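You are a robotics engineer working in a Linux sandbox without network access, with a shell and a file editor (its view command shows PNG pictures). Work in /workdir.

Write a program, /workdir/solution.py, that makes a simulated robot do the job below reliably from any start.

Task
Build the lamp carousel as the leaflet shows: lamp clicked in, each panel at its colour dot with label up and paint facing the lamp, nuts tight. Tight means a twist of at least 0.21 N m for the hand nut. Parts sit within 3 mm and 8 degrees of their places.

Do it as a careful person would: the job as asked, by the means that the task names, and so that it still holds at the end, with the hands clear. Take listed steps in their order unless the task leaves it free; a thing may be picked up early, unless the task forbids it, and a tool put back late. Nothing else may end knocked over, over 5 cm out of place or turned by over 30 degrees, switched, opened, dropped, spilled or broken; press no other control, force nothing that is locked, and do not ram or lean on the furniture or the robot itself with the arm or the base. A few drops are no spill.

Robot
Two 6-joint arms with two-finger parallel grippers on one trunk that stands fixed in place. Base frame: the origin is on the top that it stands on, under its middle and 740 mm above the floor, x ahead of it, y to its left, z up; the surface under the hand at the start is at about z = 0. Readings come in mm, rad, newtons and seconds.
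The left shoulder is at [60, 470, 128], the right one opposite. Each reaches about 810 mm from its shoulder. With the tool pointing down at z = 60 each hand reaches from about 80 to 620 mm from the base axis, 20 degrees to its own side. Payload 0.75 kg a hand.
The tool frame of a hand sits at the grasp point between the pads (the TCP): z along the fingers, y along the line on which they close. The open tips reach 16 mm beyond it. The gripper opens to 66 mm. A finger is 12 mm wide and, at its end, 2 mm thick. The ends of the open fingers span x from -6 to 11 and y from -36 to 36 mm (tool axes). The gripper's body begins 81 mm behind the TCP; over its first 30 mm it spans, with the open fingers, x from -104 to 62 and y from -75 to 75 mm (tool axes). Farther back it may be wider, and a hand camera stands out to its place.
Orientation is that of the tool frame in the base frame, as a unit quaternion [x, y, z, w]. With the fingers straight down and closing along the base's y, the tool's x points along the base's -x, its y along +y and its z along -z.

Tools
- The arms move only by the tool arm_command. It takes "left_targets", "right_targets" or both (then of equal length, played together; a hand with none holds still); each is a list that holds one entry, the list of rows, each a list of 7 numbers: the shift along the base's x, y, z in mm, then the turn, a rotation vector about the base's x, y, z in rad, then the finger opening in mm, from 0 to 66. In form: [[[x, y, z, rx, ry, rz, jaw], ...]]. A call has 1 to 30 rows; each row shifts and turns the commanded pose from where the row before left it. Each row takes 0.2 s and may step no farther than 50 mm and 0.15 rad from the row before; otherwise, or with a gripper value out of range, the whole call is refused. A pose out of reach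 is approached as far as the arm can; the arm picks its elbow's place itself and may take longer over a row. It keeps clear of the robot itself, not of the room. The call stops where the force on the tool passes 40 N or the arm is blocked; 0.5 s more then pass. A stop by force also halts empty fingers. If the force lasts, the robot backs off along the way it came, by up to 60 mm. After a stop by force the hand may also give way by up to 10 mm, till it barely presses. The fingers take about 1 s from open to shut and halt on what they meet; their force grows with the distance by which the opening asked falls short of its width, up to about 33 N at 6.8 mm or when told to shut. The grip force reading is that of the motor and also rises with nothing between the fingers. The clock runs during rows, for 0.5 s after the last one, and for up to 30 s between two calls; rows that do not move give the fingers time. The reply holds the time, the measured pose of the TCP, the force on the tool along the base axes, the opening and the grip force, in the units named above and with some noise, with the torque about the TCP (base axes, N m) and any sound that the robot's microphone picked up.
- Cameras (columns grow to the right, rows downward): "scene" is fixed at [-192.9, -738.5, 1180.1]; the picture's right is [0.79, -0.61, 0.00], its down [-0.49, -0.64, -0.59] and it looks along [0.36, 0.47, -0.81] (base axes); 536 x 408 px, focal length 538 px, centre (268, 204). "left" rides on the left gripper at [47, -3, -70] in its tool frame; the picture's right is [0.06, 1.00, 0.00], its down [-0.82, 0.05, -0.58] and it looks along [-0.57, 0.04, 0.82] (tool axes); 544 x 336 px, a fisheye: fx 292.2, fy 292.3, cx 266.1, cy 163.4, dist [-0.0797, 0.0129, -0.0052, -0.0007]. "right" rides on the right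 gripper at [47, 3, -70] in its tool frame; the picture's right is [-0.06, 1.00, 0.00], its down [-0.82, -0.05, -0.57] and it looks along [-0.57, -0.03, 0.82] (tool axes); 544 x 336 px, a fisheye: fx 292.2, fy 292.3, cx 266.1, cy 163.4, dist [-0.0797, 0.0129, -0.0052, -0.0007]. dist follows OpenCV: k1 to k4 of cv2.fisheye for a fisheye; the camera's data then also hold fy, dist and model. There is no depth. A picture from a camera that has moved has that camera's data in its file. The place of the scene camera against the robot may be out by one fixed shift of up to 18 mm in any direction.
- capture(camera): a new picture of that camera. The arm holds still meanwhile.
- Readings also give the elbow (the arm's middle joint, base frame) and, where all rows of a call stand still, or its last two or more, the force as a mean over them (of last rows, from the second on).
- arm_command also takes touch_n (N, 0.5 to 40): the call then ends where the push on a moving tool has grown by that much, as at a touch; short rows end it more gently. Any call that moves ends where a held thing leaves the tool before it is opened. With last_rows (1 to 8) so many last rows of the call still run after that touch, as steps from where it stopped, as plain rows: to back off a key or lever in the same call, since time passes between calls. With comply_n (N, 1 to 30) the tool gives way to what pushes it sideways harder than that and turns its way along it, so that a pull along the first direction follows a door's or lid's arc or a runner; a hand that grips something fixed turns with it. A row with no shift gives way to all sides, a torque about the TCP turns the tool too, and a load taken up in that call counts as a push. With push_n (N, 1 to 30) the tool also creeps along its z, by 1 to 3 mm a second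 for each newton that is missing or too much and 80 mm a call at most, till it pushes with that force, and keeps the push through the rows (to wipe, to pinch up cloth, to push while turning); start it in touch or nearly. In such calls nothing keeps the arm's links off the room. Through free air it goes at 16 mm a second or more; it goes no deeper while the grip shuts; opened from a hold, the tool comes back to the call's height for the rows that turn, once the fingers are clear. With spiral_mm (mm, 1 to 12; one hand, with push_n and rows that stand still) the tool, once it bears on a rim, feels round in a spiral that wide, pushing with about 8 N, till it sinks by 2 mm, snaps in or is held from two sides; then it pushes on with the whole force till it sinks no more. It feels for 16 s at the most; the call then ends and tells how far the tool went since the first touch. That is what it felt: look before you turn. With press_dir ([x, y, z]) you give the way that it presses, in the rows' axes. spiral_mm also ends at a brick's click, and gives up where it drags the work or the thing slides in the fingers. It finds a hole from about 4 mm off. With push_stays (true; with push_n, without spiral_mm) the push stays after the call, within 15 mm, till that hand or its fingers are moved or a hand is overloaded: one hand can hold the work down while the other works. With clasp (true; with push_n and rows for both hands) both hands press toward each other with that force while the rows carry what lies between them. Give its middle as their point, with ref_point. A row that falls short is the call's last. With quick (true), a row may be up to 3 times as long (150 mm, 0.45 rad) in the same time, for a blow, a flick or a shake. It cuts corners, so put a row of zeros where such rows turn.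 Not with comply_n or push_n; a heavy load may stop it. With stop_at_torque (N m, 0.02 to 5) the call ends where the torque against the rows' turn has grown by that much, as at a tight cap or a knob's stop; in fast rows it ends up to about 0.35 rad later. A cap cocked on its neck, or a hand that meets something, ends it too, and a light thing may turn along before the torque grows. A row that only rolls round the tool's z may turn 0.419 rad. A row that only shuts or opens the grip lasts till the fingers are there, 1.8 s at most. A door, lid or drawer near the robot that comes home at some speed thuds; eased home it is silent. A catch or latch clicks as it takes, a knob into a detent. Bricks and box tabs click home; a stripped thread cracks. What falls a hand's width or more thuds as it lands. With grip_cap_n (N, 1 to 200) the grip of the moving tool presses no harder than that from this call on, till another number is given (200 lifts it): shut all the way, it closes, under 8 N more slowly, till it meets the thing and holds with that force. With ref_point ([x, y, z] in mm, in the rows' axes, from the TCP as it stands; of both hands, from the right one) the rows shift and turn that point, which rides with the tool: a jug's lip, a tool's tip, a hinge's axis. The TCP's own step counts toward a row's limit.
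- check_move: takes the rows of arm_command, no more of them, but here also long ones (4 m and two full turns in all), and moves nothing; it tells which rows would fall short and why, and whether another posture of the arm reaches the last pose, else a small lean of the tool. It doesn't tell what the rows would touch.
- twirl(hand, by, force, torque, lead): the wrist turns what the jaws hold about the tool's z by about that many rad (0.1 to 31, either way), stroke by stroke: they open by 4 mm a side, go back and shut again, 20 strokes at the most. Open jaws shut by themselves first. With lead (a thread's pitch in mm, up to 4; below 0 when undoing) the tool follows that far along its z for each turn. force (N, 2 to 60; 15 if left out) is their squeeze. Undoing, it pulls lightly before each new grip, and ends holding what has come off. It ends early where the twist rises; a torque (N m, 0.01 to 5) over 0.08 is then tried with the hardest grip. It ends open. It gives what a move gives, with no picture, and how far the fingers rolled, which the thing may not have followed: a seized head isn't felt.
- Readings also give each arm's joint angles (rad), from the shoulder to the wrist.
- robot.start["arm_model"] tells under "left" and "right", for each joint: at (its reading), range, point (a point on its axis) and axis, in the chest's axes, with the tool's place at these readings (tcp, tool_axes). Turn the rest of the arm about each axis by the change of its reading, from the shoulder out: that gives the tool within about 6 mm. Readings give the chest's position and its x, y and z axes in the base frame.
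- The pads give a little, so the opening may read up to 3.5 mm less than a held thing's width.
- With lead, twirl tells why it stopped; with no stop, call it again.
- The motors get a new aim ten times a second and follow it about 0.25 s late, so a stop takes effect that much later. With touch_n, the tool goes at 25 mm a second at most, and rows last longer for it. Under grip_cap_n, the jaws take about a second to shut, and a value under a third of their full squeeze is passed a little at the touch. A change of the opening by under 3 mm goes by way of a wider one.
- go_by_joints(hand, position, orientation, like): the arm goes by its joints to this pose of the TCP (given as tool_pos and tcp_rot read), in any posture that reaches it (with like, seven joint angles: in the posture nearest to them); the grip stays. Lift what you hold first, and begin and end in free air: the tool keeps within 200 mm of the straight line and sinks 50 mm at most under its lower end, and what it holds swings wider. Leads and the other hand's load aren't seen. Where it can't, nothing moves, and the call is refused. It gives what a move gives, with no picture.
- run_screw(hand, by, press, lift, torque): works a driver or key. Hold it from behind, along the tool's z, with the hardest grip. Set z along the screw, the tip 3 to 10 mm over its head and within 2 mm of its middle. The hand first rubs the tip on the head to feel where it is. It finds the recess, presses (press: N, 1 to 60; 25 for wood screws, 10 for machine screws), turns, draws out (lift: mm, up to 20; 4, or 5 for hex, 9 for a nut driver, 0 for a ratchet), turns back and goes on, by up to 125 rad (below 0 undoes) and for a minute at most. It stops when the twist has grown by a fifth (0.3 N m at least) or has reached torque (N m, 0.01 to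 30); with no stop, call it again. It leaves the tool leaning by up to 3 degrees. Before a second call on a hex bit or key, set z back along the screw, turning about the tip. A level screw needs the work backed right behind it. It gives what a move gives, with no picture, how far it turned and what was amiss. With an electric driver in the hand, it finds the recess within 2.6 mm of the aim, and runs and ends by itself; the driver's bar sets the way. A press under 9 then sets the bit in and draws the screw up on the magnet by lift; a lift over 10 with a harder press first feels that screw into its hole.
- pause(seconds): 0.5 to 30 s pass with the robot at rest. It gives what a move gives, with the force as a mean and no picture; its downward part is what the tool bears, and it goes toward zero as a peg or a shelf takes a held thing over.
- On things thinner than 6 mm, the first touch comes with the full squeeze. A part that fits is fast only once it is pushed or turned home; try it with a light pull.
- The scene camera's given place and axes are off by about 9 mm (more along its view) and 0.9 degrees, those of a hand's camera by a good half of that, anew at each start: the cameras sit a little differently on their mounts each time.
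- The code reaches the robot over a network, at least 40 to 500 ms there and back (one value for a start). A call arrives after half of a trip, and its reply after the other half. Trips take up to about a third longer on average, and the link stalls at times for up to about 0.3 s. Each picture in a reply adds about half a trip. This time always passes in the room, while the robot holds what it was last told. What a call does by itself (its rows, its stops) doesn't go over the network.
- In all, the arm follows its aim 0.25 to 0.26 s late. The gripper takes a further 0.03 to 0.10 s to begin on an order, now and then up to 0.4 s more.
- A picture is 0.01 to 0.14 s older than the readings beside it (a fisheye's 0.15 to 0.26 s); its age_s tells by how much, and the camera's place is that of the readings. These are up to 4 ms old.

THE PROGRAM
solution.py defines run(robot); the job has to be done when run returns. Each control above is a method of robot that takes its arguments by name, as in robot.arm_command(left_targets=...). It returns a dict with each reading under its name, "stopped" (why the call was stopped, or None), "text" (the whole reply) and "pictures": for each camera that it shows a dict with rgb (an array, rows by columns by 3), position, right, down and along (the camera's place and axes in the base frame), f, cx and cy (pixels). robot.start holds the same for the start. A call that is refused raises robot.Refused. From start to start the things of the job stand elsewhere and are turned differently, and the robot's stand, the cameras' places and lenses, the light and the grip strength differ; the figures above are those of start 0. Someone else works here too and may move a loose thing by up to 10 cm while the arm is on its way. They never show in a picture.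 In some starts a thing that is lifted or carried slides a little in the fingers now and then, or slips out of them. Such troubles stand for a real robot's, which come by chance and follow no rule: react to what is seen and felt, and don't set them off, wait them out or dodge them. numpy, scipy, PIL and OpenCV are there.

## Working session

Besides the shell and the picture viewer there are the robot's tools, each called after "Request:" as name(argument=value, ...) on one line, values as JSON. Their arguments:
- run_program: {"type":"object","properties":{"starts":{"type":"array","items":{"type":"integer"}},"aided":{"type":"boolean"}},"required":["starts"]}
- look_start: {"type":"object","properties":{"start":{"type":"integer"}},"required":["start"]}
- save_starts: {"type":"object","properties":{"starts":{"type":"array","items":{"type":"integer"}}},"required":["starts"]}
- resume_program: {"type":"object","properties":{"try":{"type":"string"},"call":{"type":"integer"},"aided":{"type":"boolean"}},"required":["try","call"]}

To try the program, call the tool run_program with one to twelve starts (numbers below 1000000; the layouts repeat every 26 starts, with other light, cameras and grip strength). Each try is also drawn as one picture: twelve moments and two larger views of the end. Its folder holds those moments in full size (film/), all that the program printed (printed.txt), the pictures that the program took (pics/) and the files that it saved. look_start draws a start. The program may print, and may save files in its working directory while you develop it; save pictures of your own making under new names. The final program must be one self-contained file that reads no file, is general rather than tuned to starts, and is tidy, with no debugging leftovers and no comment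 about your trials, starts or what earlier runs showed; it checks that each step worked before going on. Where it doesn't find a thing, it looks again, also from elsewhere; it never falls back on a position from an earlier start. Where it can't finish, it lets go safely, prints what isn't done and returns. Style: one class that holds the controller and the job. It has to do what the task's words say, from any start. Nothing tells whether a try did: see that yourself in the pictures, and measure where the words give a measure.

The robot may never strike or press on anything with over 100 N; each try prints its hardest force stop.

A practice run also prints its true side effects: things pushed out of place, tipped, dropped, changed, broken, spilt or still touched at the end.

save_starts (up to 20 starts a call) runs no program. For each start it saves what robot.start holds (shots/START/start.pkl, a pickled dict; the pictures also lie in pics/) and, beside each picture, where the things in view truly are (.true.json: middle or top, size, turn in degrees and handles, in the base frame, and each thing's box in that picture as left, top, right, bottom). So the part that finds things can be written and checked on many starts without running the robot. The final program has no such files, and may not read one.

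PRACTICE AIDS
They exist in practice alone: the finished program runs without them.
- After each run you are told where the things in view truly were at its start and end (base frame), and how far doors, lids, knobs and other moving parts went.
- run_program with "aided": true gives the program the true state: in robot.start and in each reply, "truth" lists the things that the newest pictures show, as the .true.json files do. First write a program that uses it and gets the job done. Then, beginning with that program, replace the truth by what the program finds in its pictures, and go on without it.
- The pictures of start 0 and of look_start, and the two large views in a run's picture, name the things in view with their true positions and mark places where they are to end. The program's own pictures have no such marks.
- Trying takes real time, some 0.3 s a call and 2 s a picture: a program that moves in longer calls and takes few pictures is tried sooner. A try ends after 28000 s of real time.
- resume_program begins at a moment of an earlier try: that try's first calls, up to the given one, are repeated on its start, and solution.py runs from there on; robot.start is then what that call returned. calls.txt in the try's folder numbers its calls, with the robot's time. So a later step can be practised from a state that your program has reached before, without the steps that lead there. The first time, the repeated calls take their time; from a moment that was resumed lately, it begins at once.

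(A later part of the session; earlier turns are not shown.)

```bash
cd /workdir; cat src/a_geom.py | sed -n 1,260p
```

```text
"""Builds the lamp carousel with both arms, guided by the two hand cameras.

Every thing, each hand and each camera has a pose in one tree, and one Kalman filter holds the errors of all of them
together with the errors of the arms. Pictures correct the filter by matching the edges of known shapes. Lengths are
in mm, angles in rad, and a pose is a 4 x 4 matrix.
"""
from contextlib import suppress
from functools import lru_cache
from itertools import product
from types import SimpleNamespace as Record

import cv2
import numpy as np
from scipy.optimize import linear_sum_assignment
from scipy.spatial.transform import Rotation

X, Y, Z = np.eye(3)
DEG = np.pi / 180


# ---------------------------------------------------------------- poses

def pose(rotation=np.eye(3), place=(0, 0, 0)):
    rotation, place = np.asarray(rotation), np.asarray(place)
    out = np.zeros(np.broadcast_shapes(rotation.shape[:-2], place.shape[:-1]) + (4, 4))
    out[..., :3, :3], out[..., :3, 3], out[..., 3, 3] = rotation, place, 1
    return out


def shift(*place):
    return pose(place=np.stack(np.broadcast_arrays(*place), -1))


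def spin(axis, angle):
    out = np.zeros(np.shape(angle) + (4, 4)) + np.eye(4)
    i, j = (axis + 1) % 3, (axis + 2) % 3
    out[..., i, i] = out[..., j, j] = np.cos(angle)
    out[..., j, i], out[..., i, j] = np.sin(angle), -np.sin(angle)
    return out


def inverse(frame):
    back = np.swapaxes(frame[..., :3, :3], -1, -2)
    return pose(back, -(back @ frame[..., :3, 3:])[..., 0])


def apply(frame, points):
    return np.asarray(points) @ np.swapaxes(frame[..., :3, :3], -1, -2) + (
        frame[..., None, :3, 3] if np.ndim(points) > 1 else frame[..., :3, 3])


def from_twist(twist):
    return pose(Rotation.from_rotvec(twist[3:]).as_matrix(), twist[:3])


def to_twist(frame):
    return np.r_[frame[:3, 3], Rotation.from_matrix(frame[:3, :3]).as_rotvec()]


def adjoint(frame):
    """Carries a twist from the axes of a frame to those of its parent."""
    turn = frame[:3, :3]
    return np.block([[turn, np.cross(frame[:3, 3], turn.T).T], [np.zeros((3, 3)), turn]])


def spread(*sigmas):
    return np.diag(np.square(sigmas))


def length(vectors):
    return np.sqrt(np.einsum("...i,...i", vectors, vectors))


def unit(vectors):
    return vectors / np.maximum(length(vectors), 1e-9)[..., None]


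def heading(vector):
    return np.arctan2(vector[..., 1], vector[..., 0])


def wrapped(angle, period=2 * np.pi):
    return (angle + period / 2) % period - period / 2


def pointing(yaw, lean):
    """A tool that points down, leaning out towards yaw, with its camera on the side that it leans from."""
    return spin(2, yaw) @ spin(1, np.pi - lean)


# ---------------------------------------------------------------- the arms

SHOULDER = {"left": np.array([60, 470, 128.]), "right": np.array([60, -470, 128.])}
UPPER_ARM, FOREARM, WRIST_TO_TOOL = np.array([59.55, 0, 300]), np.array([0, 0, 300.]), 199.7
JOINT_AXES = (2, 1, 1, 2, 1, 2)
JOINT_LOW = np.array([-2.9, -1.75, 0.3, -2.95, 0.3, -2.95])
JOINT_HIGH = np.array([2.9, 1.17, 2.95, 2.95, 2.13, 2.95])
# The errors of an arm: its stand, joint zeros, two links, and a rest that changes with the posture.
STAND, ZEROS, LINK2, LINK3, DRIFT = slice(0, 6), slice(6, 12), slice(12, 15), slice(15, 18), slice(18, 24)
ARM_SIGMA = np.repeat([3.2, 0.004, 0.005, 0.031, 2.0, 1.0, 0.7, 0.003], 3)
MOUNT_SIGMA = (3, 3, 5.5, 0.006, 0.006, 0.006)
MASSES = {3: 0.88, 4: 0.96, 7: 0.5}
SOFTNESS = np.array([0, 24, 24, 84, 54, 0]) * 1e-6
FRICTION = np.array([4.9, 4.0, 4.4, 0.9, 1.2, 4.8]) * 1e-3
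LOAD_FRICTION = np.array([0, 11, 7.6, 32, 11, 0]) * 1e-6


def chain(side, joints, errors=np.zeros(24)):
    """The frames of an arm: its stand, its six joints and its tool."""
    angles = joints + errors[ZEROS]
    links = {2: UPPER_ARM + errors[LINK2], 3: FOREARM + errors[LINK3]}
    frames = [pose(place=SHOULDER[side]) @ from_twist(errors[STAND])]
    for k, axis in enumerate(JOINT_AXES):
        joint = spin(axis, angles[..., k])
        joint[..., :3, 3] = links.get(k, 0)
        frames.append(frames[-1] @ joint)
    return frames + [frames[-1] @ (shift(0, 0, WRIST_TO_TOOL) @ from_twist(errors[DRIFT]))]


def joint_twists(frames):
    return np.array([np.r_[np.cross(f[:3, 3], f[:3, a]), f[:3, a]] for f, a in zip(frames[1:], JOINT_AXES)]).T


def solve_joints(side, tool):
    """The joint angles for a tool pose, and how much farther the arm could stretch."""
    wrist = tool[..., :3, 3] - WRIST_TO_TOOL * tool[..., :3, 2] - SHOULDER[side]
    upper, fore, knee = length(UPPER_ARM), length(FOREARM), np.arctan2(UPPER_ARM[0], UPPER_ARM[2])
    span, swing = length(wrist), heading(wrist)
    bend = np.arccos(np.clip((span ** 2 - upper ** 2 - fore ** 2) / (2 * upper * fore), -1, 1))
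    lift = np.arctan2(length(wrist[..., :2]), wrist[..., 2])
    lift = lift - np.arctan2(fore * np.sin(bend), upper + fore * np.cos(bend))
    rest = spin(1, -lift - bend) @ spin(2, -swing) @ tool
    joints = (swing, lift - knee, bend + knee, heading(rest[..., :3, 2]), np.arccos(np.clip(rest[..., 2, 2], -1, 1)),
              np.arctan2(rest[..., 2, 1], -rest[..., 2, 0]))
    return np.stack(joints, -1), upper + fore - span


def within_reach(side, tool):
    """A tool pose, drawn back to the shoulder if the arm would have to stretch fully for it."""
    outward = unit(tool[:3, 3] - WRIST_TO_TOOL * tool[:3, 2] - SHOULDER[side])
    return pose(place=outward * min(0, solve_joints(side, tool)[1] - 2)) @ tool


def trailing(side, joints):
    """How far the command has to lead each joint against the arm's weight, and how much more against friction."""
    frames, load = chain(side, joints), np.zeros(np.shape(joints))
    for k, axis in enumerate(JOINT_AXES):
        for link, mass in MASSES.items():
            lever = frames[link][..., :3, 3] - frames[k + 1][..., :3, 3]
            load[..., k] += (link > k + 1) * mass * (np.cross(lever, Z) * frames[k + 1][..., :3, axis]).sum(-1)
    return SOFTNESS * load, FRICTION + LOAD_FRICTION * abs(load)


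# ---------------------------------------------------------------- solids

def box(x, y, z):
    """A box between the given limits along each axis."""
    limits = np.array([x, y, z], float)
    return Record(frame=pose(place=limits.mean(1)), half=abs(np.diff(limits)[:, 0]) / 2, round=False)


def drum(radius, bottom, top):
    half = np.array([radius, radius, (top - bottom) / 2])
    return Record(frame=shift(0, 0, (bottom + top) / 2), half=half, round=True)


def placed(frame, solids):
    return [Record(frame=frame @ solid.frame, half=solid.half, round=solid.round) for solid in solids]


def copies(frames, solid):
    return [placed(frame, [solid])[0] for frame in frames]


def distance_to(solid, points):
    near = abs((points - solid.frame[:3, 3]) @ solid.frame[:3, :3])
    if solid.round:
        near[:, 0], near[:, 1] = np.hypot(near[:, 0], near[:, 1]), -1e3
    near -= solid.half
    return length(np.maximum(near, 0)) + np.minimum(near.max(1), 0)


def clearance(centres, radii, solids, enough=30):
    """For each set of balls, the least gap to the solids and to the table."""
    points = centres.reshape(-1, 3)
    reach = np.broadcast_to(radii, centres.shape[:-1]).ravel()
    gaps = np.minimum(points[:, 2] - reach, enough)
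    low, high = (points - (reach + enough)[:, None]).T.copy(), (points + (reach + enough)[:, None]).T.copy()
    for solid in solids:
        middle, size = solid.frame[:3, 3], abs(solid.frame[:3, :3]) @ solid.half
        near = np.flatnonzero(low[2] < middle[2] + size[2])
        for k in (1, 0):
            near = near[(low[k, near] < middle[k] + size[k]) & (high[k, near] > middle[k] - size[k])]
        gaps[near] = np.minimum(gaps[near], distance_to(solid, points[near]) - reach[near])
    return gaps.reshape(centres.shape[:-1]).min(-1)


def sight(eye, points, solids, grow=0.0):
    """How far the eye sees towards each point before a solid is in the way."""
    out, ways = np.full(len(points), np.inf), unit(points - eye).T
    for solid in solids:
        start, rays = (eye - solid.frame[:3, 3]) @ solid.frame[:3, :3], solid.frame[:3, :3].T @ ways + 1e-9
        half = solid.half + grow
        middle, depth = -start[:, None] / rays, abs(half[:, None] / rays)
        enter, leave = (middle - depth).max(0), (middle + depth).min(0)
        if solid.round:
            a, b = rays[0] ** 2 + rays[1] ** 2, start[:2] @ rays[:2]
            root = np.sqrt(np.maximum(b * b - a * (start[:2] @ start[:2] - half[0] ** 2), 0))
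            enter, leave = np.maximum(enter, (-b - root) / a), np.minimum(leave, (-b + root) / a)
        out = np.where((enter < leave) & (leave > 0) & (enter < out), enter, out)
    return out


def hidden(eye, points, solids, grow=0.0):
    return sight(eye, points, solids, grow) < length(points - eye) - 0.8 - 2 * max(grow, 0)


def balls(solids, largest=18):
    """Rows of x, y, z and radius that fill the solids."""
    out = []
    for solid in solids:
        radius = min(solid.half.min(), solid.half[0] if solid.round and solid.half[0] < solid.half[2] else largest)
        room = solid.half - radius
        steps = [np.linspace(-r, r, 1 + int(np.ceil(2 * r / max(radius, 9)))) for r in room]
        points = np.array(list(product(*steps)))
        if solid.round:
            points[:, :2] *= np.minimum(1, room[0] / np.maximum(length(points[:, :2]), 1e-9))[:, None]
        out.append(np.c_[apply(solid.frame, points), np.full(len(points), radius)])
    return np.vstack(out)


def surface_points(solids, rng, count=60):
    """Points on the skin of some solids, the normals there, and a third as many points a little way off."""
    def gap(points):
        return np.min([distance_to(solid, points) for solid in solids], 0)

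    centres, radii = np.hsplit(balls(solids), [3])
    cloud = rng.uniform((centres - radii).min(0) - 14, (centres + radii).max(0) + 14, (40000, 3))
    skin = cloud[abs(gap(cloud) + 0.6) < 0.6][:count]
    normals = unit(np.stack([gap(skin + 0.1 * axis) - gap(skin - 0.1 * axis) for axis in np.eye(3)], 1))
    return skin, normals, cloud[gap(cloud) > 9][:count // 3]


def climb(score, frames, pivots, rng):
    """Nudges many poses towards a higher score, keeping ever fewer. Returns the best three that lie apart."""
    scores = score(frames)
    for step, keep in zip(np.geomspace(25, 3, 60), np.geomspace(400, 20, 60).astype(int)):
        order = np.argsort(-scores)[:800]
        places = frames[order, :3, 3]
        crowd = np.tril(length(places[:, None] - places) < 20, -1).sum(1)
        frames = frames[order[np.argsort(0.004 * crowd - scores[order])[:keep]]]
        nudges = rng.normal(size=(keep * 6, 6)) * rng.uniform(0, 1, (keep * 6, 6)) ** 2 * step
        nudges[::6] = 0
        about = pose(place=rng.choice(pivots, keep * 6))
        turns = Rotation.from_rotvec(nudges[:, 3:] * 1.2 / length(pivots).max()).as_matrix()
        tries = np.repeat(frames, 6, 0) @ about @ pose(turns, nudges[:, :3]) @ inverse(about)
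        scores = score(tries).reshape(keep, 6)
        frames, scores = tries[6 * np.arange(keep) + scores.argmax(1)], scores.max(1)
    frames = frames[np.argsort(-scores)]
    return frames[~np.tril(length(frames[:, None, :3, 3] - frames[:, :3, 3]) < 12, -1).any(1)][:3]
```

```bash
cd /workdir; cat src/g_job.py; cat tools/dry.py; cat tmp/t.py
```

```text
    # ------------------------------------------------------------ the job

    def free_spots(self, thing):
        """Seats on the bare table that both arms reach best."""
        spots = lattice(range(60, 480, 35), range(-210, 220, 35), [0])
        room = clearance(spots[:, None] + np.outer((60, 110), Z), 0, self.solids_round(thing), 60)
        spots = spots[(room > 55) & (clearance(spots[:, None] + 45 * Z, 0, self.solids_round(thing), 60) > 44.9)]
        reach = np.maximum(*(length(spots - shoulder) for shoulder in SHOULDER.values()))
        return [seat_on(None, pose(place=spot), 0) for spot in spots[np.argsort(reach)[:24:2]]]

    def click_in(self, arm):
        """Presses the lamp home. A click between two moves isn't heard, so without one it gets a light pull."""
        for _ in range(3):
            for _ in range(4):
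                if not self.clicked:
                    self.push(arm, -3 * Z)
            if self.clicked or self.holds_fast(arm):
                return
            self.slide(arm, -6 * Z, PINCH, free=False)
        raise RuntimeError("the lamp didn't click")

    def fetch(self, thing, seat, stops):
        """Gets a part into a hand, by a grip with which it can go to its seat or to one of the stops."""
        if not any(arm.held is thing for arm in self.arms.values()):
            self.move = self.plan(thing, seat, stops)
            if self.move.merit < 0.01 and thing.seat.slack:
                self.move = max(self.move, self.rescue(thing, seat), key=lambda move: move.merit)
            self.note("===", thing.name, self.move.arm.name, "merit", round(self.move.merit, 3), "lean", round(np.arccos(-self.move.grip[2, 2] * 0.99999) / DEG), "final" if self.move.seat is seat else "relay" if self.move.seat else "rescue", apply(self.move.grip, PINCH))
            if self.move.merit <= 0:
                raise RuntimeError(f"no grip brings the {thing.name} to its place")
            self.park(self.other(self.move.arm))
            self.take(thing, self.move)
        if thing.kind == "panel" and thing.seat.slack:
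            self.check_paint(self.move.arm)
        for _ in range(4):
            self.move.seat = self.destination(self.move, [seat, *stops])
            if self.move.seat:
                return
            self.hand_over(self.move.arm, [seat, *stops])
        self.lay_down(self.move.arm)
        raise RuntimeError(f"no hand got a good hold of the {thing.name}")

    def carry(self, thing, seat, stops):
        """One move of a part, to its seat or to a stop on the way there."""
        self.fetch(thing, seat, stops)
        arm, self.clicked = self.move.arm, False
        local = self.put(arm, self.move.seat)
        if self.move.seat is seat and thing.kind == "nut":
            arm.held, thing.seat = None, seat
            self.assume(thing, self.base, shift(*local[:2, 3], THREAD_START - LEAD * thing.turned)
                        @ spin(2, heading(self.relative(thing, self.base)[:3, 0])), (0.3, 0.3, 0.3, 0.005, 0.005, 0.1))
            return
        if self.move.seat is seat and thing.kind == "lamp":
            self.click_in(arm)
        self.release(arm, self.move.seat, local)
        self.inspect(thing, local, arm)

    def inspect(self, thing, local, arm):
        """Checks that a part has stayed where a hand let go of it."""
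        lookers = [self.other(arm), arm, arm, self.other(arm)] if thing.parent else [arm, arm]
        for k, looker in enumerate(lookers):
            if k >= len(lookers) / 2:
                self.watch(looker, thing, self.base)
            shot = self.snap(looker)
            self.see(shot, self.base)
            if self.see(shot, thing, 0.52, spread(2, 2, 6, 0.03, 0.03, 0.03)):
                self.note("left", k, to_twist(inverse(local) @ thing.local) * np.repeat([1, 1 / DEG], 3))
                self.real(thing)
                if not thing.parent or (thing.local - local)[2, 3] < 4:
                    return
        thing.seat = seat_on(thing.parent, local, thing.seat.gates[0])
        raise RuntimeError(f"the {thing.name} hasn't stayed in place")

    def back_off(self, arm):
        """Opens a hand that carries nothing, and draws a hand out from between the parts."""
        arm.lag = np.zeros(6)
        if arm.held and not self.feels(arm):
            self.lose(arm)
        if arm.held is None and arm.jaw < 1:
            self.set_jaw(arm, arm.opening + 12)
        if self.room(arm, arm.joints, self.solids_round(arm.held)) < 15:
            self.slide(arm, 35 * (Z if arm.held else -self.frame(arm)[:3, 2]), PINCH, free=False)

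    def regroup(self, thing):
        """After a mishap: frees the hands, looks over the table and finds again whatever has moved."""
        for arm in self.arms.values():
            with suppress(RuntimeError):
                self.back_off(arm)
        shots = []
        missing = [each for each in self.things
                   if each.kind in MARKS and each.kind in EDGES and each.parent is None and each is not thing]
        for views in OVERLOOKS:
            shots += self.overlook(views)
            missing = [each for each in missing if not self.find_again(shots, each)]
            if not any(each is self.base for each in missing) and self.recover(shots, thing):
                self.fell_at = None
                return
        raise LookupError(f"lost sight of the {'base' if any(each is self.base for each in missing) else thing.name}")

    def find_again(self, shots, thing):
        """Tells whether a thing on the table is where it was, or else has been found elsewhere."""
        count = self.confirm(shots, thing)
        if thing is not self.base:
            return count != 0 or not thing.seat.slack and self.find(shots, thing.kind, thing)
        if not count:
            self.loosen(thing, 9 * SHIFTED)
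        return count or self.confirm(shots, thing) or self.find_base(shots)

    def find_load(self, arm):
        """Has the other hand find a held part anew, unless it is small. Tells whether its pose is known."""
        thing, found = arm.held, [self.unseen < 4]
        self.centre(arm)
        if thing.kind not in SQUAT:
            self.hold_up(arm, 200 + 2 * MIDDLE[thing.kind], Z, Z)
            shots = self.views_of(thing, apply(self.frame(thing), MIDDLE[thing.kind] * Z), 3, 170, 280)
            for shot in self.review(shots):
                self.notice_slide(arm, shot)
                found.append(self.see(shot, thing, 0.6, self.play(arm, 8, 4, 0.3, 0.2)))
            if thing.kind == "ring" and any(found[1:]):
                self.find_holes(shots, thing)
        return any(found)

    def recover(self, shots, thing):
        """Makes sure of the part that is wanted, be it in a hand, where it stood, or wherever it has fallen."""
        for arm in self.arms.values():
            if arm.held is thing:
                if self.find_load(arm):
                    return True
                self.lay_down(arm)
        if self.fell_at is not None:
            return self.hunt(shots, thing, self.fell_at)
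        middle = apply(self.frame(thing), MIDDLE[thing.kind] * Z)
        if not thing.seat.slack:
            shots += self.views_of(thing, middle, 3, 250, 350)
            loose = thing.kind in MARKS and thing.parent is None
            if self.confirm(shots[-3:], thing) or loose and self.find(shots, thing.kind, thing):
                return True
        return self.hunt(shots, thing, middle)

    def fit(self, thing, seat, stops=()):
        """Brings a part to its seat, going on from wherever a mishap leaves it."""
        trouble, moves, self.misfits = None, 0, []
        for _ in range(10):
            try:
                if trouble:
                    self.regroup(thing)
                trouble = None
                if thing.seat is not seat:
                    spots = self.free_spots(thing) if thing.kind in STANDS_ALONE else []
                    self.carry(thing, seat, [*stops, *spots] if moves < 2 else [])
                    moves += 1
                if thing.seat is seat:
                    if thing.kind == "panel":
                        self.stand_upright(thing)
                    if thing.kind == "nut":
                        self.screw_down(thing, self.move)
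                    return
            except RuntimeError as mishap:
                self.note("MISHAP", mishap)
                print(f"Trying again: {mishap}.")
                trouble, moves = mishap, 0
                self.misfits += [(arm.name, self.frame(arm)) for arm in self.arms.values() if self.fell_at is None]
        raise RuntimeError(f"gave up on the {thing.name}")

    def fit_alike(self, kind, seats, relay):
        """Brings like parts to their seats, the one that is hardest to reach first."""
        parts = self.named(kind)
        seats = sorted(seats, key=lambda seat: self.plan(parts[0], seat).merit)
        for k, seat in enumerate(seats):
            part = max(parts, key=lambda each: self.plan(each, seat, self.free_spots(each)[:4] * (not relay)).merit)
            parts = [each for each in parts if each is not part]
            self.fit(part, seat, seats[k + 1:] * relay)
            self.to_do.remove(kind)

    def go_round(self, slots):
        """Sees to all panels again before the ring covers them, until none has had to be nudged in a whole round."""
        for _ in range(3):
            self.nudged = False
            for name, slot in slots.items():
                self.fit(*self.named(name), slot)
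            if not self.nudged:
                return

    def build(self):
        """The steps of the leaflet, in its order."""
        self.survey()
        slots = {colour + " panel": seat_on(self.base, slot, HOLDER_TOP - PLATE) for colour, slot in SLOTS.items()}
        seats = {"lamp": seat_on(self.base, shift(0, 0, PLATE), SOCKET_TOP - PLATE),
                 "narrow tube": seat_on(self.base, shift(0, 0, PLATE), 126, SOCKET_TOP - PLATE),
                 "wide tube": seat_on(self.base, shift(0, 0, PLATE), 126, HUB_TOP - PLATE),
                 "lid": seat_on(self.base, shift(0, 0, 123), 19), **slots}
        while self.to_do[0] in seats:
            name = self.to_do[0]
            stops = [slots[each] for each in self.to_do[1:] if each in slots and name in slots]
            self.fit(*self.named(name), seats[name], stops)
            self.to_do.remove(name)
        round_rods = [seat_on(self.base, rod @ shift(0, 0, PLATE), ROD_TOP - PLATE, near=10) for rod in RODS]
        self.fit_alike("spacer", round_rods, relay=True)
        self.go_round(slots)
        self.fit(*self.named("ring"), seat_on(self.base, shift(0, 0, RING_TOP - 6), ROD_TOP - RING_TOP + 6))
        self.to_do.remove("ring")
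        on_rods = [seat_on(self.base, rod @ shift(0, 0, ROD_TOP - 3), 3, lean=7 * DEG) for rod in RODS]
        self.fit_alike("nut", on_rods, relay=False)
        self.to_do = [name for name in slots if abs(self.lean_of(*self.named(name))) > TIPPED]
        if self.to_do:
            raise RuntimeError("no hand reaches a panel that has tipped under the ring")

    def withdraw(self):
        """Puts back or lays down what a hand still holds, and takes both hands away. Each has two tries."""
        for arm in 2 * [self.left, self.right]:
            with suppress(RuntimeError, self.robot.Refused):
                if arm.held and self.feels(arm) and not arm.held.seat.slack:
                    self.release(arm, arm.held.seat, self.put(arm, arm.held.seat))
            with suppress(RuntimeError, self.robot.Refused):
                self.back_off(arm)
                if arm.held:
                    self.lay_down(arm)
                self.park(arm)

    def work(self):
        try:
            self.build()
            print("The carousel is built.")
        except (RuntimeError, LookupError, self.robot.Refused) as reason:
            self.note(__import__("traceback").format_exc())
            print(f"Stopped: {reason}. Not done: {', '.join(self.to_do)}.")
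        self.withdraw()


def run(robot):
    Builder(robot).work()
# dry.py layouts... : the whole job against an ideal kinematic stand-in, to catch code errors and planning dead ends
import sys; sys.path.insert(0,'/workdir/tools')
from layouts import *
class Mock:
    Refused=KeyError
    def __init__(s,st):
        s.start=st; s.cmd={k:Builder.tool_reading(st,k) for k in SHOULDER}; s.q={k:solve_joints(k,s.cmd[k])[0] for k in SHOULDER}; s.w={k:66. for k in SHOULDER}; s.frozen=False; s.width=0; s.t=0; s.twist=0.06
    def reply(s):
        r={'stopped':None,'text':'','time_s':s.t,'heard':'snap'}
        for k in SHOULDER:
            T=chain(k,s.q[k])[-1]; r.update({k+'_tool_pos':T[:3,3].tolist(),k+'_tcp_rot':Rotation.from_matrix(T[:3,:3]).as_quat().tolist(),k+'_width':s.w[k],k+'_gripper_force':0,k+'_contact_force':[0,0,0],k+'_torque':[0,0,s.twist]})
        return r
    def arm_command(s,**kw):
        for k in SHOULDER:
            rows=kw.get(k+'_targets',[[]])[0]; assert len(rows)<=30
            for row in rows:
                assert length(np.array(row[:3]))<=50 and length(np.array(row[3:6]))<=0.15,row
                s.cmd[k]=pose(Rotation.from_rotvec(row[3:6]).as_matrix()@s.cmd[k][:3,:3],s.cmd[k][:3,3]+row[:3]); a,m=solve_joints(k,s.cmd[k]); s.t+=0.2
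                if m<0.8 or (a<JOINT_LOW-0.02).any() or (a>JOINT_HIGH+0.02).any(): s.bad.append((k,a.round(2).tolist(),round(m,1)))
                sag,fr=trailing(k,a)
                if not s.frozen: s.q[k]=np.clip(s.q[k],a-sag-fr,a-sag+fr)
                s.w[k]=row[6] if row[6]>0 else s.width
        s.t+=0.7; return s.reply()
    def go_by_joints(s,hand,position,orientation): return s.reply()
    def capture(s,camera): s.t+=0.4; return {}
class Dry(Dev):
    def snap(s,arm): s.robot.capture(camera=arm.name); return Record(arm=arm)
    def see(s,shot,thing,*a,**k):
        s.correct(thing,shot.arm.camera,np.zeros(6),np.diag(np.repeat([0.6,0.006],3)**-2.)); return True
    def shut_on(s,arm,thing,force): s.robot.r.width=arm.hold.width-0.5; Dev.shut_on(s,arm,thing,force)
    def slide(s,arm,way,*a,**k):
        s.robot.r.frozen=sys._getframe(1).f_code.co_name=='holds_fast'; Dev.slide(s,arm,way,*a,**k); s.robot.r.frozen=False
    def turn_nut(s,arm,nut,angle): s.robot.r.twist=0.06+np.clip(0.6*(nut.turned+angle-38),0,0.28); return Dev.turn_nut(s,arm,nut,angle)
    def survey(s): pass
    def real(s,t): pass
    def match(s,*a): return None
    def note(s,*a):
        if a[0]=='===': s.story.append(f'{a[1][:3]}:{a[2][0].upper()}{a[6]}({a[4]:.2f})'.replace('(0.','(.'))
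        if a[0]=='MISHAP': s.story.append(f'!!{a[1]}'); raise LookupError(traceback.format_exc() if s.loud else 'mishap')
        if a[0]=='travel' and a[-1]: s.story.append('~')
        if s.loud: Dev.note(s,*a)
    def watch(s,*a):
        r=Dev.watch(s,*a)
        if not r: s.story.append('(no watch)')
        return r
def setup(k,loud=False):
    st,tr=layout(k); m=Mock(st); m.bad=[]; b=Dry(m); b.story=[]; b.loud=loud; b.from_truth(tr)
    for arm in b.arms.values():
        s=develop(st['pictures'][arm.name],MAT); s.arm=arm; arm.window=Record(lens=s.lens,free=s.free&~b.finger_mask(s,66))
    b.stand=b.add('ring stand',shift(0,0,-14)@b.ring.local@spin(2,45*DEG),np.zeros(6))
    pts=np.vstack([balls(placed(b.frame(t),SOLIDS[t.kind])) for t in b.things])
    for x in range(380,600,10):
        fr=shift(x,b.base.local[1,3]-75,0)
        if min((distance_to(so,pts[:,:3])-pts[:,3]).min() for so in placed(fr,SOLIDS['leaflet']))>25 and x>b.base.local[0,3]+143: break
    b.add('leaflet',fr,np.zeros(6))
    while len(b.named('nut'))<3:
        p=b.rng.uniform((50,-350,0),(300,-150,0))
        if clearance((p+13*Z)[None,None],0,b.solids(),60)[0]>12.9 and min(distance_to(so,(p+13*Z)[None])[0] for so in b.solids())>45: b.add('nut',pose(place=p),(2,2,.02,1e-4,1e-4,.1)).seat=seat_on(None,pose(place=p),0)
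    return b,m
if __name__=='__main__':
  for k in map(int,[a for a in sys.argv[1:] if a.isdigit()]):
    t0=time.process_time(); b,m=setup(k,'v' in sys.argv); Dev.quiet=not b.loud
    for arm in b.arms.values(): b.park(arm)
    b.work(); print(k,f'cpu{time.process_time()-t0:.0f} calls {b.robot.n} t{m.t:.0f}',' '.join(b.story),'BAD',len(m.bad),m.bad[:2],flush=True)
import sys; sys.path.insert(0,'/workdir/tools')
from dry import *
Dev.quiet=True
class D2(Dry):
    def lean_of(s,p):
        s.k=getattr(s,'k',0)+1
        slot=s.frame(s.base)@p.seat.local; solids=s.solids((p,s.left,s.right),cameras=True); edges = apply(slot, lattice([0], (-25, 25), (60, 90, 118)))
        def liking(eye):
            way = unit(apply(inverse(slot), eye) - 80 * Z)
            return 0.15 * (way[0] > 0) - 2 * abs(abs(way[0]) - 0.3) - abs(way[2] - 0.55) - hidden(eye, edges, solids).mean()
        if s.k%2:
            arm=s.look_at(apply(slot,55*Z),170,280,liking).arm; eye=s.frame(arm.camera)[:3,3]; w=unit(apply(inverse(slot), eye) - 80 * Z)
            s.story.append(f'<{arm.name[0]} {w[0]:.2f} {w[2]:.2f} h{hidden(eye, edges, solids).mean():.1f}>')
        a=s.k%2*s.rng.choice([-0.05,0.05]); s.assume(p,s.base,p.seat.local@spin(1,a),(.4,.6,.3,.003,.003,.008)); return a
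    def note(s,*a):
        if a[0]=='STRAIGHTEN': s.story.append(f'S{a[2][0]}{a[5]}({a[3]:.2f})'); s.k+=(a[3]<=0)
        Dry.note(s,*a)
for k in map(int,sys.argv[1:]):
    t0=time.process_time(); b,m=setup(k); b.__class__=D2
    for arm in b.arms.values(): b.park(arm)
    b.work(); print(k,f'cpu{time.process_time()-t0:.0f} calls {b.robot.n} t{m.t:.0f}',' '.join(b.story),'BAD',len(m.bad),m.bad[:2],flush=True)
    nut=b.move and [t for t in b.named('nut')]
    pickle.dump(b.state(),open('/workdir/tmp/dead.pkl','wb'))
```

```bash
cd /workdir; cat src/d_core.py
```

```text
class Builder:
    """Keeps track of the arms and the parts, moves the arms, and does the job."""

    def __init__(self, robot):
        self.robot, self.rng = robot, np.random.default_rng(0)
        self.cov, self.things, self.arms = np.zeros((0, 0)), [], {}
        self.walls, self.base, self.stand, self.move, self.reply = UNSEEN_WALLS, None, None, None, robot.start
        self.clicked, self.nudged, self.fell_at, self.unseen = False, False, None, 0
        self.idling, self.misfits, self.to_do = [], [], list(STEPS)
        for side in SHOULDER:
            tool = self.tool_reading(robot.start, side)
            joints = solve_joints(side, tool)[0]
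            arm = self.arms[side] = Record(
                kind="hand", name=side, side=np.sign(SHOULDER[side][1]), index=self.new_states(ARM_SIGMA),
                errors=np.zeros(24), joints=joints, command=tool, in_step=False, lag=np.zeros(6),
                opening=robot.start[side + "_width"], jaw=66.0, held=None, hold=None, mat=MAT,
                mount=inverse(tool) @ self.camera_reading(robot.start["pictures"][side]))
            arm.camera = Record(kind="camera", parent=arm, local=arm.mount, index=self.new_states(MOUNT_SIGMA))
        self.left, self.right = self.arms.values()

    # ------------------------------------------------------------ what is believed

    def new_states(self, sigma):
        count = len(self.cov)
        self.cov = np.pad(self.cov, (0, len(sigma)))
        self.cov[count:, count:] = np.diag(np.square(sigma))
        return slice(count, len(self.cov))

    def add(self, kind, local, sigma, parent=None, name=None):
        thing = Record(kind=kind, name=name or kind, parent=parent, local=local, index=self.new_states(sigma))
        self.things.append(thing)
        return thing

    def assume(self, thing, parent, local, sigma):
        """Forgets what was known of a thing's pose and gives it a new one."""
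        thing.parent, thing.local = parent, local
        self.cov[thing.index] = self.cov[:, thing.index] = 0
        self.loosen(thing, spread(*sigma))

    def loosen(self, thing, doubt):
        self.cov[thing.index, thing.index] += doubt

    def attach(self, thing, parent):
        """Lets a thing ride with another one from now on."""
        frame, slopes = self.frame(thing), self.relative_slopes(thing, parent)
        thing.parent, thing.local = parent, inverse(self.frame(parent)) @ frame
        self.cov[thing.index] = slopes @ self.cov
        self.cov[:, thing.index] = self.cov @ slopes.T

    def frame(self, thing):
        if thing is None:
            return np.eye(4)
        if thing.kind == "hand":
            return chain(thing.name, thing.joints, thing.errors)[-1]
        return self.frame(thing.parent) @ thing.local

    def relative(self, thing, other):
        return inverse(self.frame(other)) @ self.frame(thing)

    def slopes(self, thing):
        """How each error in the filter twists a thing, in the robot's base frame."""
        if thing is None:
            return np.zeros((6, len(self.cov)))
        if thing.kind == "hand":
            frames, out = chain(thing.name, thing.joints, thing.errors), self.slopes(None)
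            out[:, thing.index] = np.hstack([adjoint(frames[0]), joint_twists(frames), adjoint(frames[2])[:, :3],
                                             adjoint(frames[3])[:, :3], adjoint(frames[7])])
            return out
        out = self.slopes(thing.parent)
        out[:, thing.index] += adjoint(self.frame(thing))
        return out

    def relative_slopes(self, thing, other):
        return adjoint(inverse(self.frame(thing))) @ (self.slopes(thing) - self.slopes(other))

    def doubt(self, thing, other):
        """The covariance of a thing's pose against another's, in the thing's axes."""
        slopes = self.relative_slopes(thing, other)
        out = slopes @ self.cov @ slopes.T
        return (out + out.T) / 2 + np.diag(np.repeat([0.1, 0.001], 3) ** 2)

    def correct(self, thing, other, twist, news):
        """Takes in a finding, with information news, that has moved a thing by this twist against another."""
        prior, goal = self.doubt(thing, other), self.relative(thing, other) @ from_twist(twist)
        gain = np.linalg.solve(prior, self.relative_slopes(thing, other) @ self.cov).T
        for share in (1, 0.7):
            change = gain @ to_twist(inverse(self.relative(thing, other)) @ goal) * share
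            for arm in self.arms.values():
                arm.errors = arm.errors + change[arm.index]
            for each in self.things + [self.left.camera, self.right.camera]:
                each.local = each.local @ from_twist(change[each.index])
            if length(twist[3:]) < 0.01:
                break
        self.cov -= gain @ (prior - np.linalg.inv(np.linalg.inv(prior) + news)) @ gain.T
        self.cov = (self.cov + self.cov.T) / 2

    def constrain(self, thing, other, twist, slopes, sigma):
        """Takes in that these measures of a thing's twist against another should be those of the twist given."""
        weighted = np.atleast_2d(slopes) / np.reshape(sigma, (-1, 1))
        news = weighted.T @ weighted
        self.correct(thing, other, np.linalg.solve(np.linalg.inv(self.doubt(thing, other)) + news, news @ twist), news)

    def solids(self, skip=(), cameras=False):
        """Everything that takes up room, in the base frame; for cameras, everything that hides something."""
        out = [] if cameras else ROBOT_SOLIDS + self.walls
        for thing in self.things:
            if not any(thing is each for each in skip):
                out += placed(self.frame(thing), SOLIDS[thing.kind])
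        for arm in self.arms.values():
            if not any(arm is each for each in skip):
                frames = chain(arm.name, arm.joints, arm.errors)
                out += placed(frames[7], hand_solids(arm.opening) + finger_solids(arm.opening))
                out += placed(frames[3], [drum(48, -40, 340)])
        return out

    def solids_round(self, thing, cameras=False):
        """The solids without this thing and without the arms."""
        return self.solids((thing, self.left, self.right), cameras)

    # ------------------------------------------------------------ seeing

    @staticmethod
    def camera_reading(picture):
        axes = np.array([picture["right"], picture["down"], picture["along"]]).T
        return pose(Rotation.from_matrix(axes).as_matrix(), picture["position"])

    def snap(self, arm):
        """A picture from a hand's camera, with the fingers masked."""
        picture = self.robot.capture(camera=arm.name)["pictures"][arm.name]
        arm.joints = solve_joints(arm.name, self.camera_reading(picture) @ inverse(arm.mount))[0]
        return self.prepare(arm, picture)

    def prepare(self, arm, picture):
        arm.mat = mat_colour(picture["rgb"], arm.mat)
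        shot = develop(picture, arm.mat)
        shot.arm, shot.joints = arm, [each.joints for each in self.arms.values()]
        if arm.held is None and arm.opening > 15:
            self.see(shot, arm, 0.6)
        shot.free &= ~self.finger_mask(shot, arm.opening)
        if arm.opening > 60:
            arm.window = Record(lens=picture, free=shot.free)
        return shot

    @staticmethod
    def finger_mask(shot, opening):
        mask, back = np.zeros(shot.free.shape, np.uint8), inverse(shot.arm.camera.local)
        for side in (-1, 1):
            outline = project(shot.lens, apply(back, (FINGER_CORNERS + opening / 2 * Y) * (1, side, 1)))
            border = shot.lens["cx"] + side * 400
            outline = np.vstack([outline, (border, outline[-1, 1] - 28), (border, 500)])
            cv2.fillPoly(mask, [np.round(outline).astype(np.int32)], 1)
        return cv2.dilate(mask, np.ones((9, 9), np.uint8)) > 0

    def visible_edges(self, thing, camera, others):
        """The edges of a thing that a camera at this pose would have in its line of sight."""
        frame = self.frame(thing)
        eye = apply(inverse(frame), camera[:3, 3])
        edges = EDGES[thing.kind](eye)
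        own = hidden(eye, edges[:, :3], SOLIDS[thing.kind], -2.2)
        return edges[~(own | hidden(camera[:3, 3], apply(frame, edges[:, :3]), others, 0.8))]

    def match(self, shot, thing, slack=0):
        """The best match of a thing's edges in a picture, or None if too little of it is in view."""
        camera = shot.arm.camera
        frame, prior = self.relative(thing, camera), self.doubt(thing, camera) + slack
        if thing.kind == "hand":
            edges = finger_edges(thing.opening)
        else:
            edges = self.visible_edges(thing, self.frame(camera), self.solids((thing, shot.arm), cameras=True))
        edges = edges[in_view(shot, project(shot.lens, apply(frame, edges[:, :3])))]
        if len(edges) < 12:
            return None
        tries = [fine_match(shot, edges, frame, prior, twist, (3, 2, 2))
                 for twist in rough_matches(shot, edges, frame, prior, self.rng)]
        best = max(tries, key=lambda found: found.score)
        best.edges = edges
        return best

    def see(self, shot, thing, least=0.5, slack=None):
        """Corrects the filter by a thing in a picture, allowing for the slack if it fits much better so.

        Tells whether it was found, or None if too little of it is in view.
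        """
        found = self.match(shot, thing)
        if found is None:
            return None
        if slack is not None and (found.share < 0.7 or found.surprise > 14):
            wider = self.match(shot, thing, slack)
            if wider.share > least + 0.05 and wider.surprise < 16 and wider.score > found.score + 7:
                self.loosen(thing, slack)
                found = wider
        if found.share < least or found.surprise > 30:
            return False if len(found.edges) > 25 else None
        self.correct(thing, shot.arm.camera, found.twist, found.news)
        return True

    # ------------------------------------------------------------ moving

    @staticmethod
    def tool_reading(reply, side):
        return pose(Rotation.from_quat(reply[side + "_tcp_rot"]).as_matrix(), reply[side + "_tool_pos"])

    def read(self, reply):
        self.reply = reply
        self.clicked |= any(sound in str(reply.get("heard")) for sound in ("snap", "click"))
        for arm in self.arms.values():
            arm.opening = reply[arm.name + "_width"]
            self.set_joints(arm, solve_joints(arm.name, self.tool_reading(reply, arm.name))[0])

    def set_joints(self, arm, joints):
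        """The farther an arm has moved, the less is known of its remaining error."""
        travel, arm.joints = length((joints - arm.joints) * (1.5, 1.5, 1, 1, 1, 0.4)), joints
        if travel > 0.004:
            keep, drift = np.exp(-0.02 - travel / 0.6), slice(arm.index.start + DRIFT.start, arm.index.stop)
            arm.errors[DRIFT] *= keep
            self.cov[drift] *= keep
            self.cov[:, drift] *= keep
            self.cov[drift, drift] += np.diag(ARM_SIGMA[DRIFT] ** 2) * (1 - keep ** 2)

    def send(self, arm, commands, free=True, **options):
        """Commands a hand through these poses. In free air the outcome teaches how the joints lag."""
        rows = []
        for command in commands:
            last = rows[-1] if rows else arm.command
            twist = to_twist(inverse(last) @ within_reach(arm.name, command))
            count = 1 + int(max(length(twist[:3]) / 48, length(twist[3:]) / 0.145))
            rows += [last @ from_twist(twist * (k + 1) / count) for k in range(count)]
        for first in range(0, len(rows), 30):
            path, steps = [arm.command], []
            for row in rows[first:first + 30]:
                # The robot adds up rounded steps, so the same is done here.
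                way = (row - path[-1])[:3, 3].round(1)
                turn = Rotation.from_matrix(row[:3, :3] @ path[-1][:3, :3].T).as_rotvec(degrees=True).round(2) * DEG
                path.append(pose(Rotation.from_rotvec(turn).as_matrix() @ path[-1][:3, :3], path[-1][:3, 3] + way))
                steps.append([*way.tolist(), *turn.tolist(), arm.jaw])
            before, arm.command = arm.joints, path[-1]
            self.read(self.robot.arm_command(**{arm.name + "_targets": [steps]}, **options))
            if self.reply["stopped"] or any("out of reach" in key for key in self.reply):
                self.lose_commands()
                if arm.held and "left the tool" in str(self.reply["stopped"]):
                    self.lose(arm)
                raise RuntimeError(f"the {arm.name} arm stopped: {self.reply['stopped'] or 'out of reach'}")
            self.learn_lag(arm, before, solve_joints(arm.name, np.array(path))[0], np.array(steps)[:, 3:6].any(), free)

    @staticmethod
    def learn_lag(arm, joints, aims, turned, free):
        """Each joint trails its aim by sag and friction; what they don't explain is kept for the next short move."""
        sag, friction = trailing(arm.name, aims)
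        arm.lag = arm.lag * (0 if turned else 0.83)
        for rest, width in zip(aims[1:] - sag[1:] - arm.lag, friction[1:]):
            joints = np.clip(joints, rest - width, rest + width)
        arm.lag += 0.6 * free * (joints - arm.joints)

    def lose_commands(self):
        """After a stop the robot's commands are the poses that it measured then, which are only roughly known."""
        for arm in self.arms.values():
            arm.command, arm.in_step = chain(arm.name, arm.joints + 0.5 * trailing(arm.name, arm.joints)[0])[-1], False

    def regain_command(self, arm):
        """Once a hand is in free air, gives the robot its command as a whole pose, so that it is known again."""
        if not arm.in_step and self.room(arm, arm.joints, self.solids((arm, arm.held))) > 15:
            place, turn = arm.command[:3, 3], Rotation.from_matrix(arm.command[:3, :3]).as_quat()
            with suppress(self.robot.Refused):
                self.read(self.robot.go_by_joints(hand=arm.name, position=place.tolist(), orientation=turn.tolist()))
                arm.in_step = not self.reply["stopped"]

    def slide(self, arm, way, point=(0, 0, 0), pace=12.0, free=True):
        """Shifts a point of the tool frame along a straight line."""
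        count = max(2, int(np.ceil(length(way) / pace)))
        self.trace(arm, np.outer(np.arange(1, count + 1) / count, way), point, free)

    def trace(self, arm, offsets, point, free):
        """Leads a point of the tool frame through these offsets without turning, making up for friction."""
        command, joints, commands = arm.command, arm.joints, []
        for target in apply(self.frame(arm), point) + offsets:
            frames = chain(arm.name, joints, arm.errors)
            place, twists = apply(frames[-1], point), joint_twists(frames)
            effect = twists[:3] + np.cross(twists[3:].T, place).T
            step, (sag, friction) = target - place, trailing(arm.name, joints)
            for _ in range(2):
                command = pose(place=step) @ command
                aims = solve_joints(arm.name, pose(place=np.vstack([np.zeros(3), 0.01 * np.eye(3)])) @ command)[0]
                rest, slope = aims[0] - sag - 0.83 * arm.lag - joints, (aims[1:] - aims[0]).T / 0.01
                step = np.zeros(3)
                for _ in range(60):
                    lead = rest + slope @ step
                    change = lead - np.clip(lead, -friction, friction)
                    miss = target - place - effect @ change
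                    if miss @ miss < 0.1 ** 2:
                        break
                    step = np.clip(step + 0.7 * miss, -20, 20)
            command, joints = pose(place=step) @ command, joints + change
            commands.append(command)
        self.send(arm, commands + [command], free)

    def push(self, arm, way, pace=3.0):
        """Shifts only the command, so that the arm presses with about a newton for each mm that it can't follow."""
        count = max(1, int(np.ceil(length(way) / pace)))
        self.send(arm, [pose(place=way * (k + 1) / count) @ arm.command for k in range(count)], free=False)

    def settle(self, arm, goal, point=(0, 0, 0), within=0.5, tries=5):
        """Brings a point of the tool frame to a place. The height counts less."""
        for _ in range(tries):
            miss = goal - apply(self.frame(arm), point)
            if length(miss * (1, 1, 0.3)) < within:
                break
            self.slide(arm, miss, point)
            if length(miss) > 6.5 and (goal - apply(self.frame(arm), point)) @ miss > 0.85 * miss @ miss:
                raise RuntimeError(f"something is in the way of the {arm.name} hand")

    def set_jaw(self, arm, jaw, force=200):
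        arm.jaw = float(np.clip(jaw, 0, 66))
        self.send(arm, [arm.command], free=False, grip_cap_n=force)

    @staticmethod
    def joints_for(arm, tools):
        """The joint readings at which the hand truly has these poses, and how far from its limits the arm is then."""
        guess = tools
        for _ in range(3):
            joints = solve_joints(arm.name, guess)[0]
            guess = tools @ inverse(chain(arm.name, joints, arm.errors)[-1]) @ chain(arm.name, joints)[-1]
        joints, stretch = solve_joints(arm.name, guess)
        return joints, np.minimum(stretch - 4, 100 * np.minimum(joints - JOINT_LOW, JOINT_HIGH - joints).min(-1))

    @staticmethod
    def room(arm, joints, solids, opening=None, load=None):
        """The least gap from a hand, with its forearm and the balls that it carries, to the solids and the guards."""
        opening = max(arm.jaw, arm.opening * bool(arm.held)) if opening is None else opening
        own = np.vstack([finger_balls(opening), balls(hand_solids(opening))] + ([] if load is None else [load]))
        frames = chain(arm.name, joints, arm.errors)
        forearm = apply(frames[3], np.outer((150, 200, 250, 300), Z))
        centres = np.concatenate([apply(frames[7], own[:, :3]), forearm], -2)
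        guards = apply(chain(arm.name, joints)[7], HAND_GUARD[:, :3])[..., None, :]
        gaps = length(guards - FOOT_GUARD[:, :3]) - HAND_GUARD[:, 3:] - FOOT_GUARD[:, 3]
        return np.minimum(clearance(centres, np.r_[own[:, 3], [45] * 4], solids), gaps.min((-1, -2)))

    def travel(self, arm, tool, optional=False):
        """Takes a hand to a pose through free air. Tells whether there was a way.

        Unless the move is optional, the other arm makes room for it.
        """
        self.regain_command(arm)
        path = self.route(arm, tool)
        if path is None and not optional and self.park(self.other(arm), optional=True):
            path = self.route(arm, tool)
        if path is None:
            if optional:
                return False
            self.misfits.append((arm.name, tool))
            raise RuntimeError(f"the {arm.name} arm has no free way")
        steps = []
        for a, b in zip(path, path[1:]):
            fine = np.linspace(a, b, 60)
            tools = chain(arm.name, fine)[-1]
            turns = Rotation.from_matrix(tools[1:, :3, :3] @ np.swapaxes(tools[:-1, :3, :3], 1, 2)).magnitude()
            ways = length(np.diff(tools[:, :3, 3], axis=0))
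            effort = np.r_[0, np.cumsum(np.maximum(ways / 30, turns / 0.1) + 1e-6)]
            count = int(effort[-1]) + 3
            done = np.cumsum(np.minimum(1, (np.minimum(np.arange(count), np.arange(count)[::-1]) + 1) / 2.5))
            leg = np.interp(done / done[-1] * effort[-1], effort, np.linspace(0, 1, 60))[:, None] * (b - a) + a
            sag, friction = trailing(arm.name, leg)
            steps.append(leg + sag + friction * np.clip((b - a) / 0.004, -1, 1))
        self.send(arm, chain(arm.name, np.vstack(steps + [steps[-1][-1:]]))[-1])
        self.regain_command(arm)
        return True

    def route(self, arm, tool):
        """A chain of free straight legs in joint space, found by growing a tree of legs from each end; or None."""
        start, (goal, reach), solids = arm.joints, self.joints_for(arm, tool), self.solids((arm, arm.held))
        load = balls(placed(arm.held.local, SOLIDS[arm.held.kind])) if arm.held else None
        if min(reach, self.room(arm, goal, self.solids((arm, *self.things)), load=load)) < -3:
            return None
        ends, weights = np.array([start, goal]), np.array([550, 500, 400, 250, 250, 90])
        end_tools, end_room = chain(arm.name, ends, arm.errors)[-1], self.room(arm, ends, solids, load=load)

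        def free_share(a, b):
            """How much of a leg keeps the margin, which is narrower near the ends."""
            shares = np.linspace(0, 1, int(length((a - b) * weights) / 9) + 3)[1:]
            for part in np.array_split(shares, 1 + len(shares) // 16):
                joints = a + part[:, None] * (b - a)
                tools = chain(arm.name, joints, arm.errors)[-1]
                away = length((tools[:, None, :3, 3] - end_tools[:, :3, 3]) * (1, 1, 0.15))
                need = np.minimum(margin, (end_room - 1.5 + margin / 130 * away).min(1))
                clear = (self.room(arm, joints, solids, load=load) > need) & (steepness(tools) > -0.1)
                if not clear.all():
                    return max(part[clear.argmin()] - 2 * shares[0], 0)
            return 1

        def grow(tree, target):
            path = min(tree, key=lambda each: length((each[-1] - target) * weights))
            share = free_share(path[-1], target)
            if share > 0:
                path = path + [path[-1] + share * (target - path[-1])]
                tree.append(path)
            return path, share

        def shortened(path):
            for k in range(len(path) - 2, 0, -1):
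                if free_share(path[k - 1], path[k + 1]) == 1:
                    del path[k]
            return path

        for margin, count in ((22, 80), (12, 160), (6, 400)):
            if free_share(start, goal) == 1:
                return ends
            trees = [[start]], [[goal]]
            for k, target in enumerate(self.waypoints(arm, ends, count)):
                path = grow(trees[k % 2], target)[0]
                rest, share = grow(trees[1 - k % 2], path[-1])
                if share == 1:
                    path = shortened(shortened(path + rest[-2::-1]))
                    return path[::-1] if k % 2 else path
        return None

    def waypoints(self, arm, ends, count):
        """Postures to try on the way: above and behind each of the two ends in turn, then random ones."""
        lifts = [shift(0, 0, up) @ chain(arm.name, ends)[-1] @ shift(0, 0, -back)
                 for up, back in ((30, 0), (70, 0), (120, 0), (0, 60), (170, 0))]
        share, size = np.clip(self.rng.uniform(-0.7, 1.7, (count, 1)), 0, 1), self.rng.uniform(0.2, 1, (count, 1))
        tools = chain(arm.name, ends[0] + share * (ends[1] - ends[0]))[-1]
        inward = unit((SHOULDER[arm.name] - tools[:, :3, 3]) * (1, 1, 0))
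        offsets = self.rng.normal(size=(count, 3)) * 70 + 190 * Z + inward * self.rng.uniform(-40, 200, (count, 1))
        joints = solve_joints(arm.name, np.vstack([*lifts, pose(place=size * offsets) @ tools]))[0]
        joints[-count:] += size * self.rng.normal(size=(count, 6)) * (0, 0, 0, 0.2, 0.25, 0.3)
        return np.clip(joints, np.maximum(JOINT_LOW, (-9, -9, 0.55, -9, -9, -9)), JOINT_HIGH)
```

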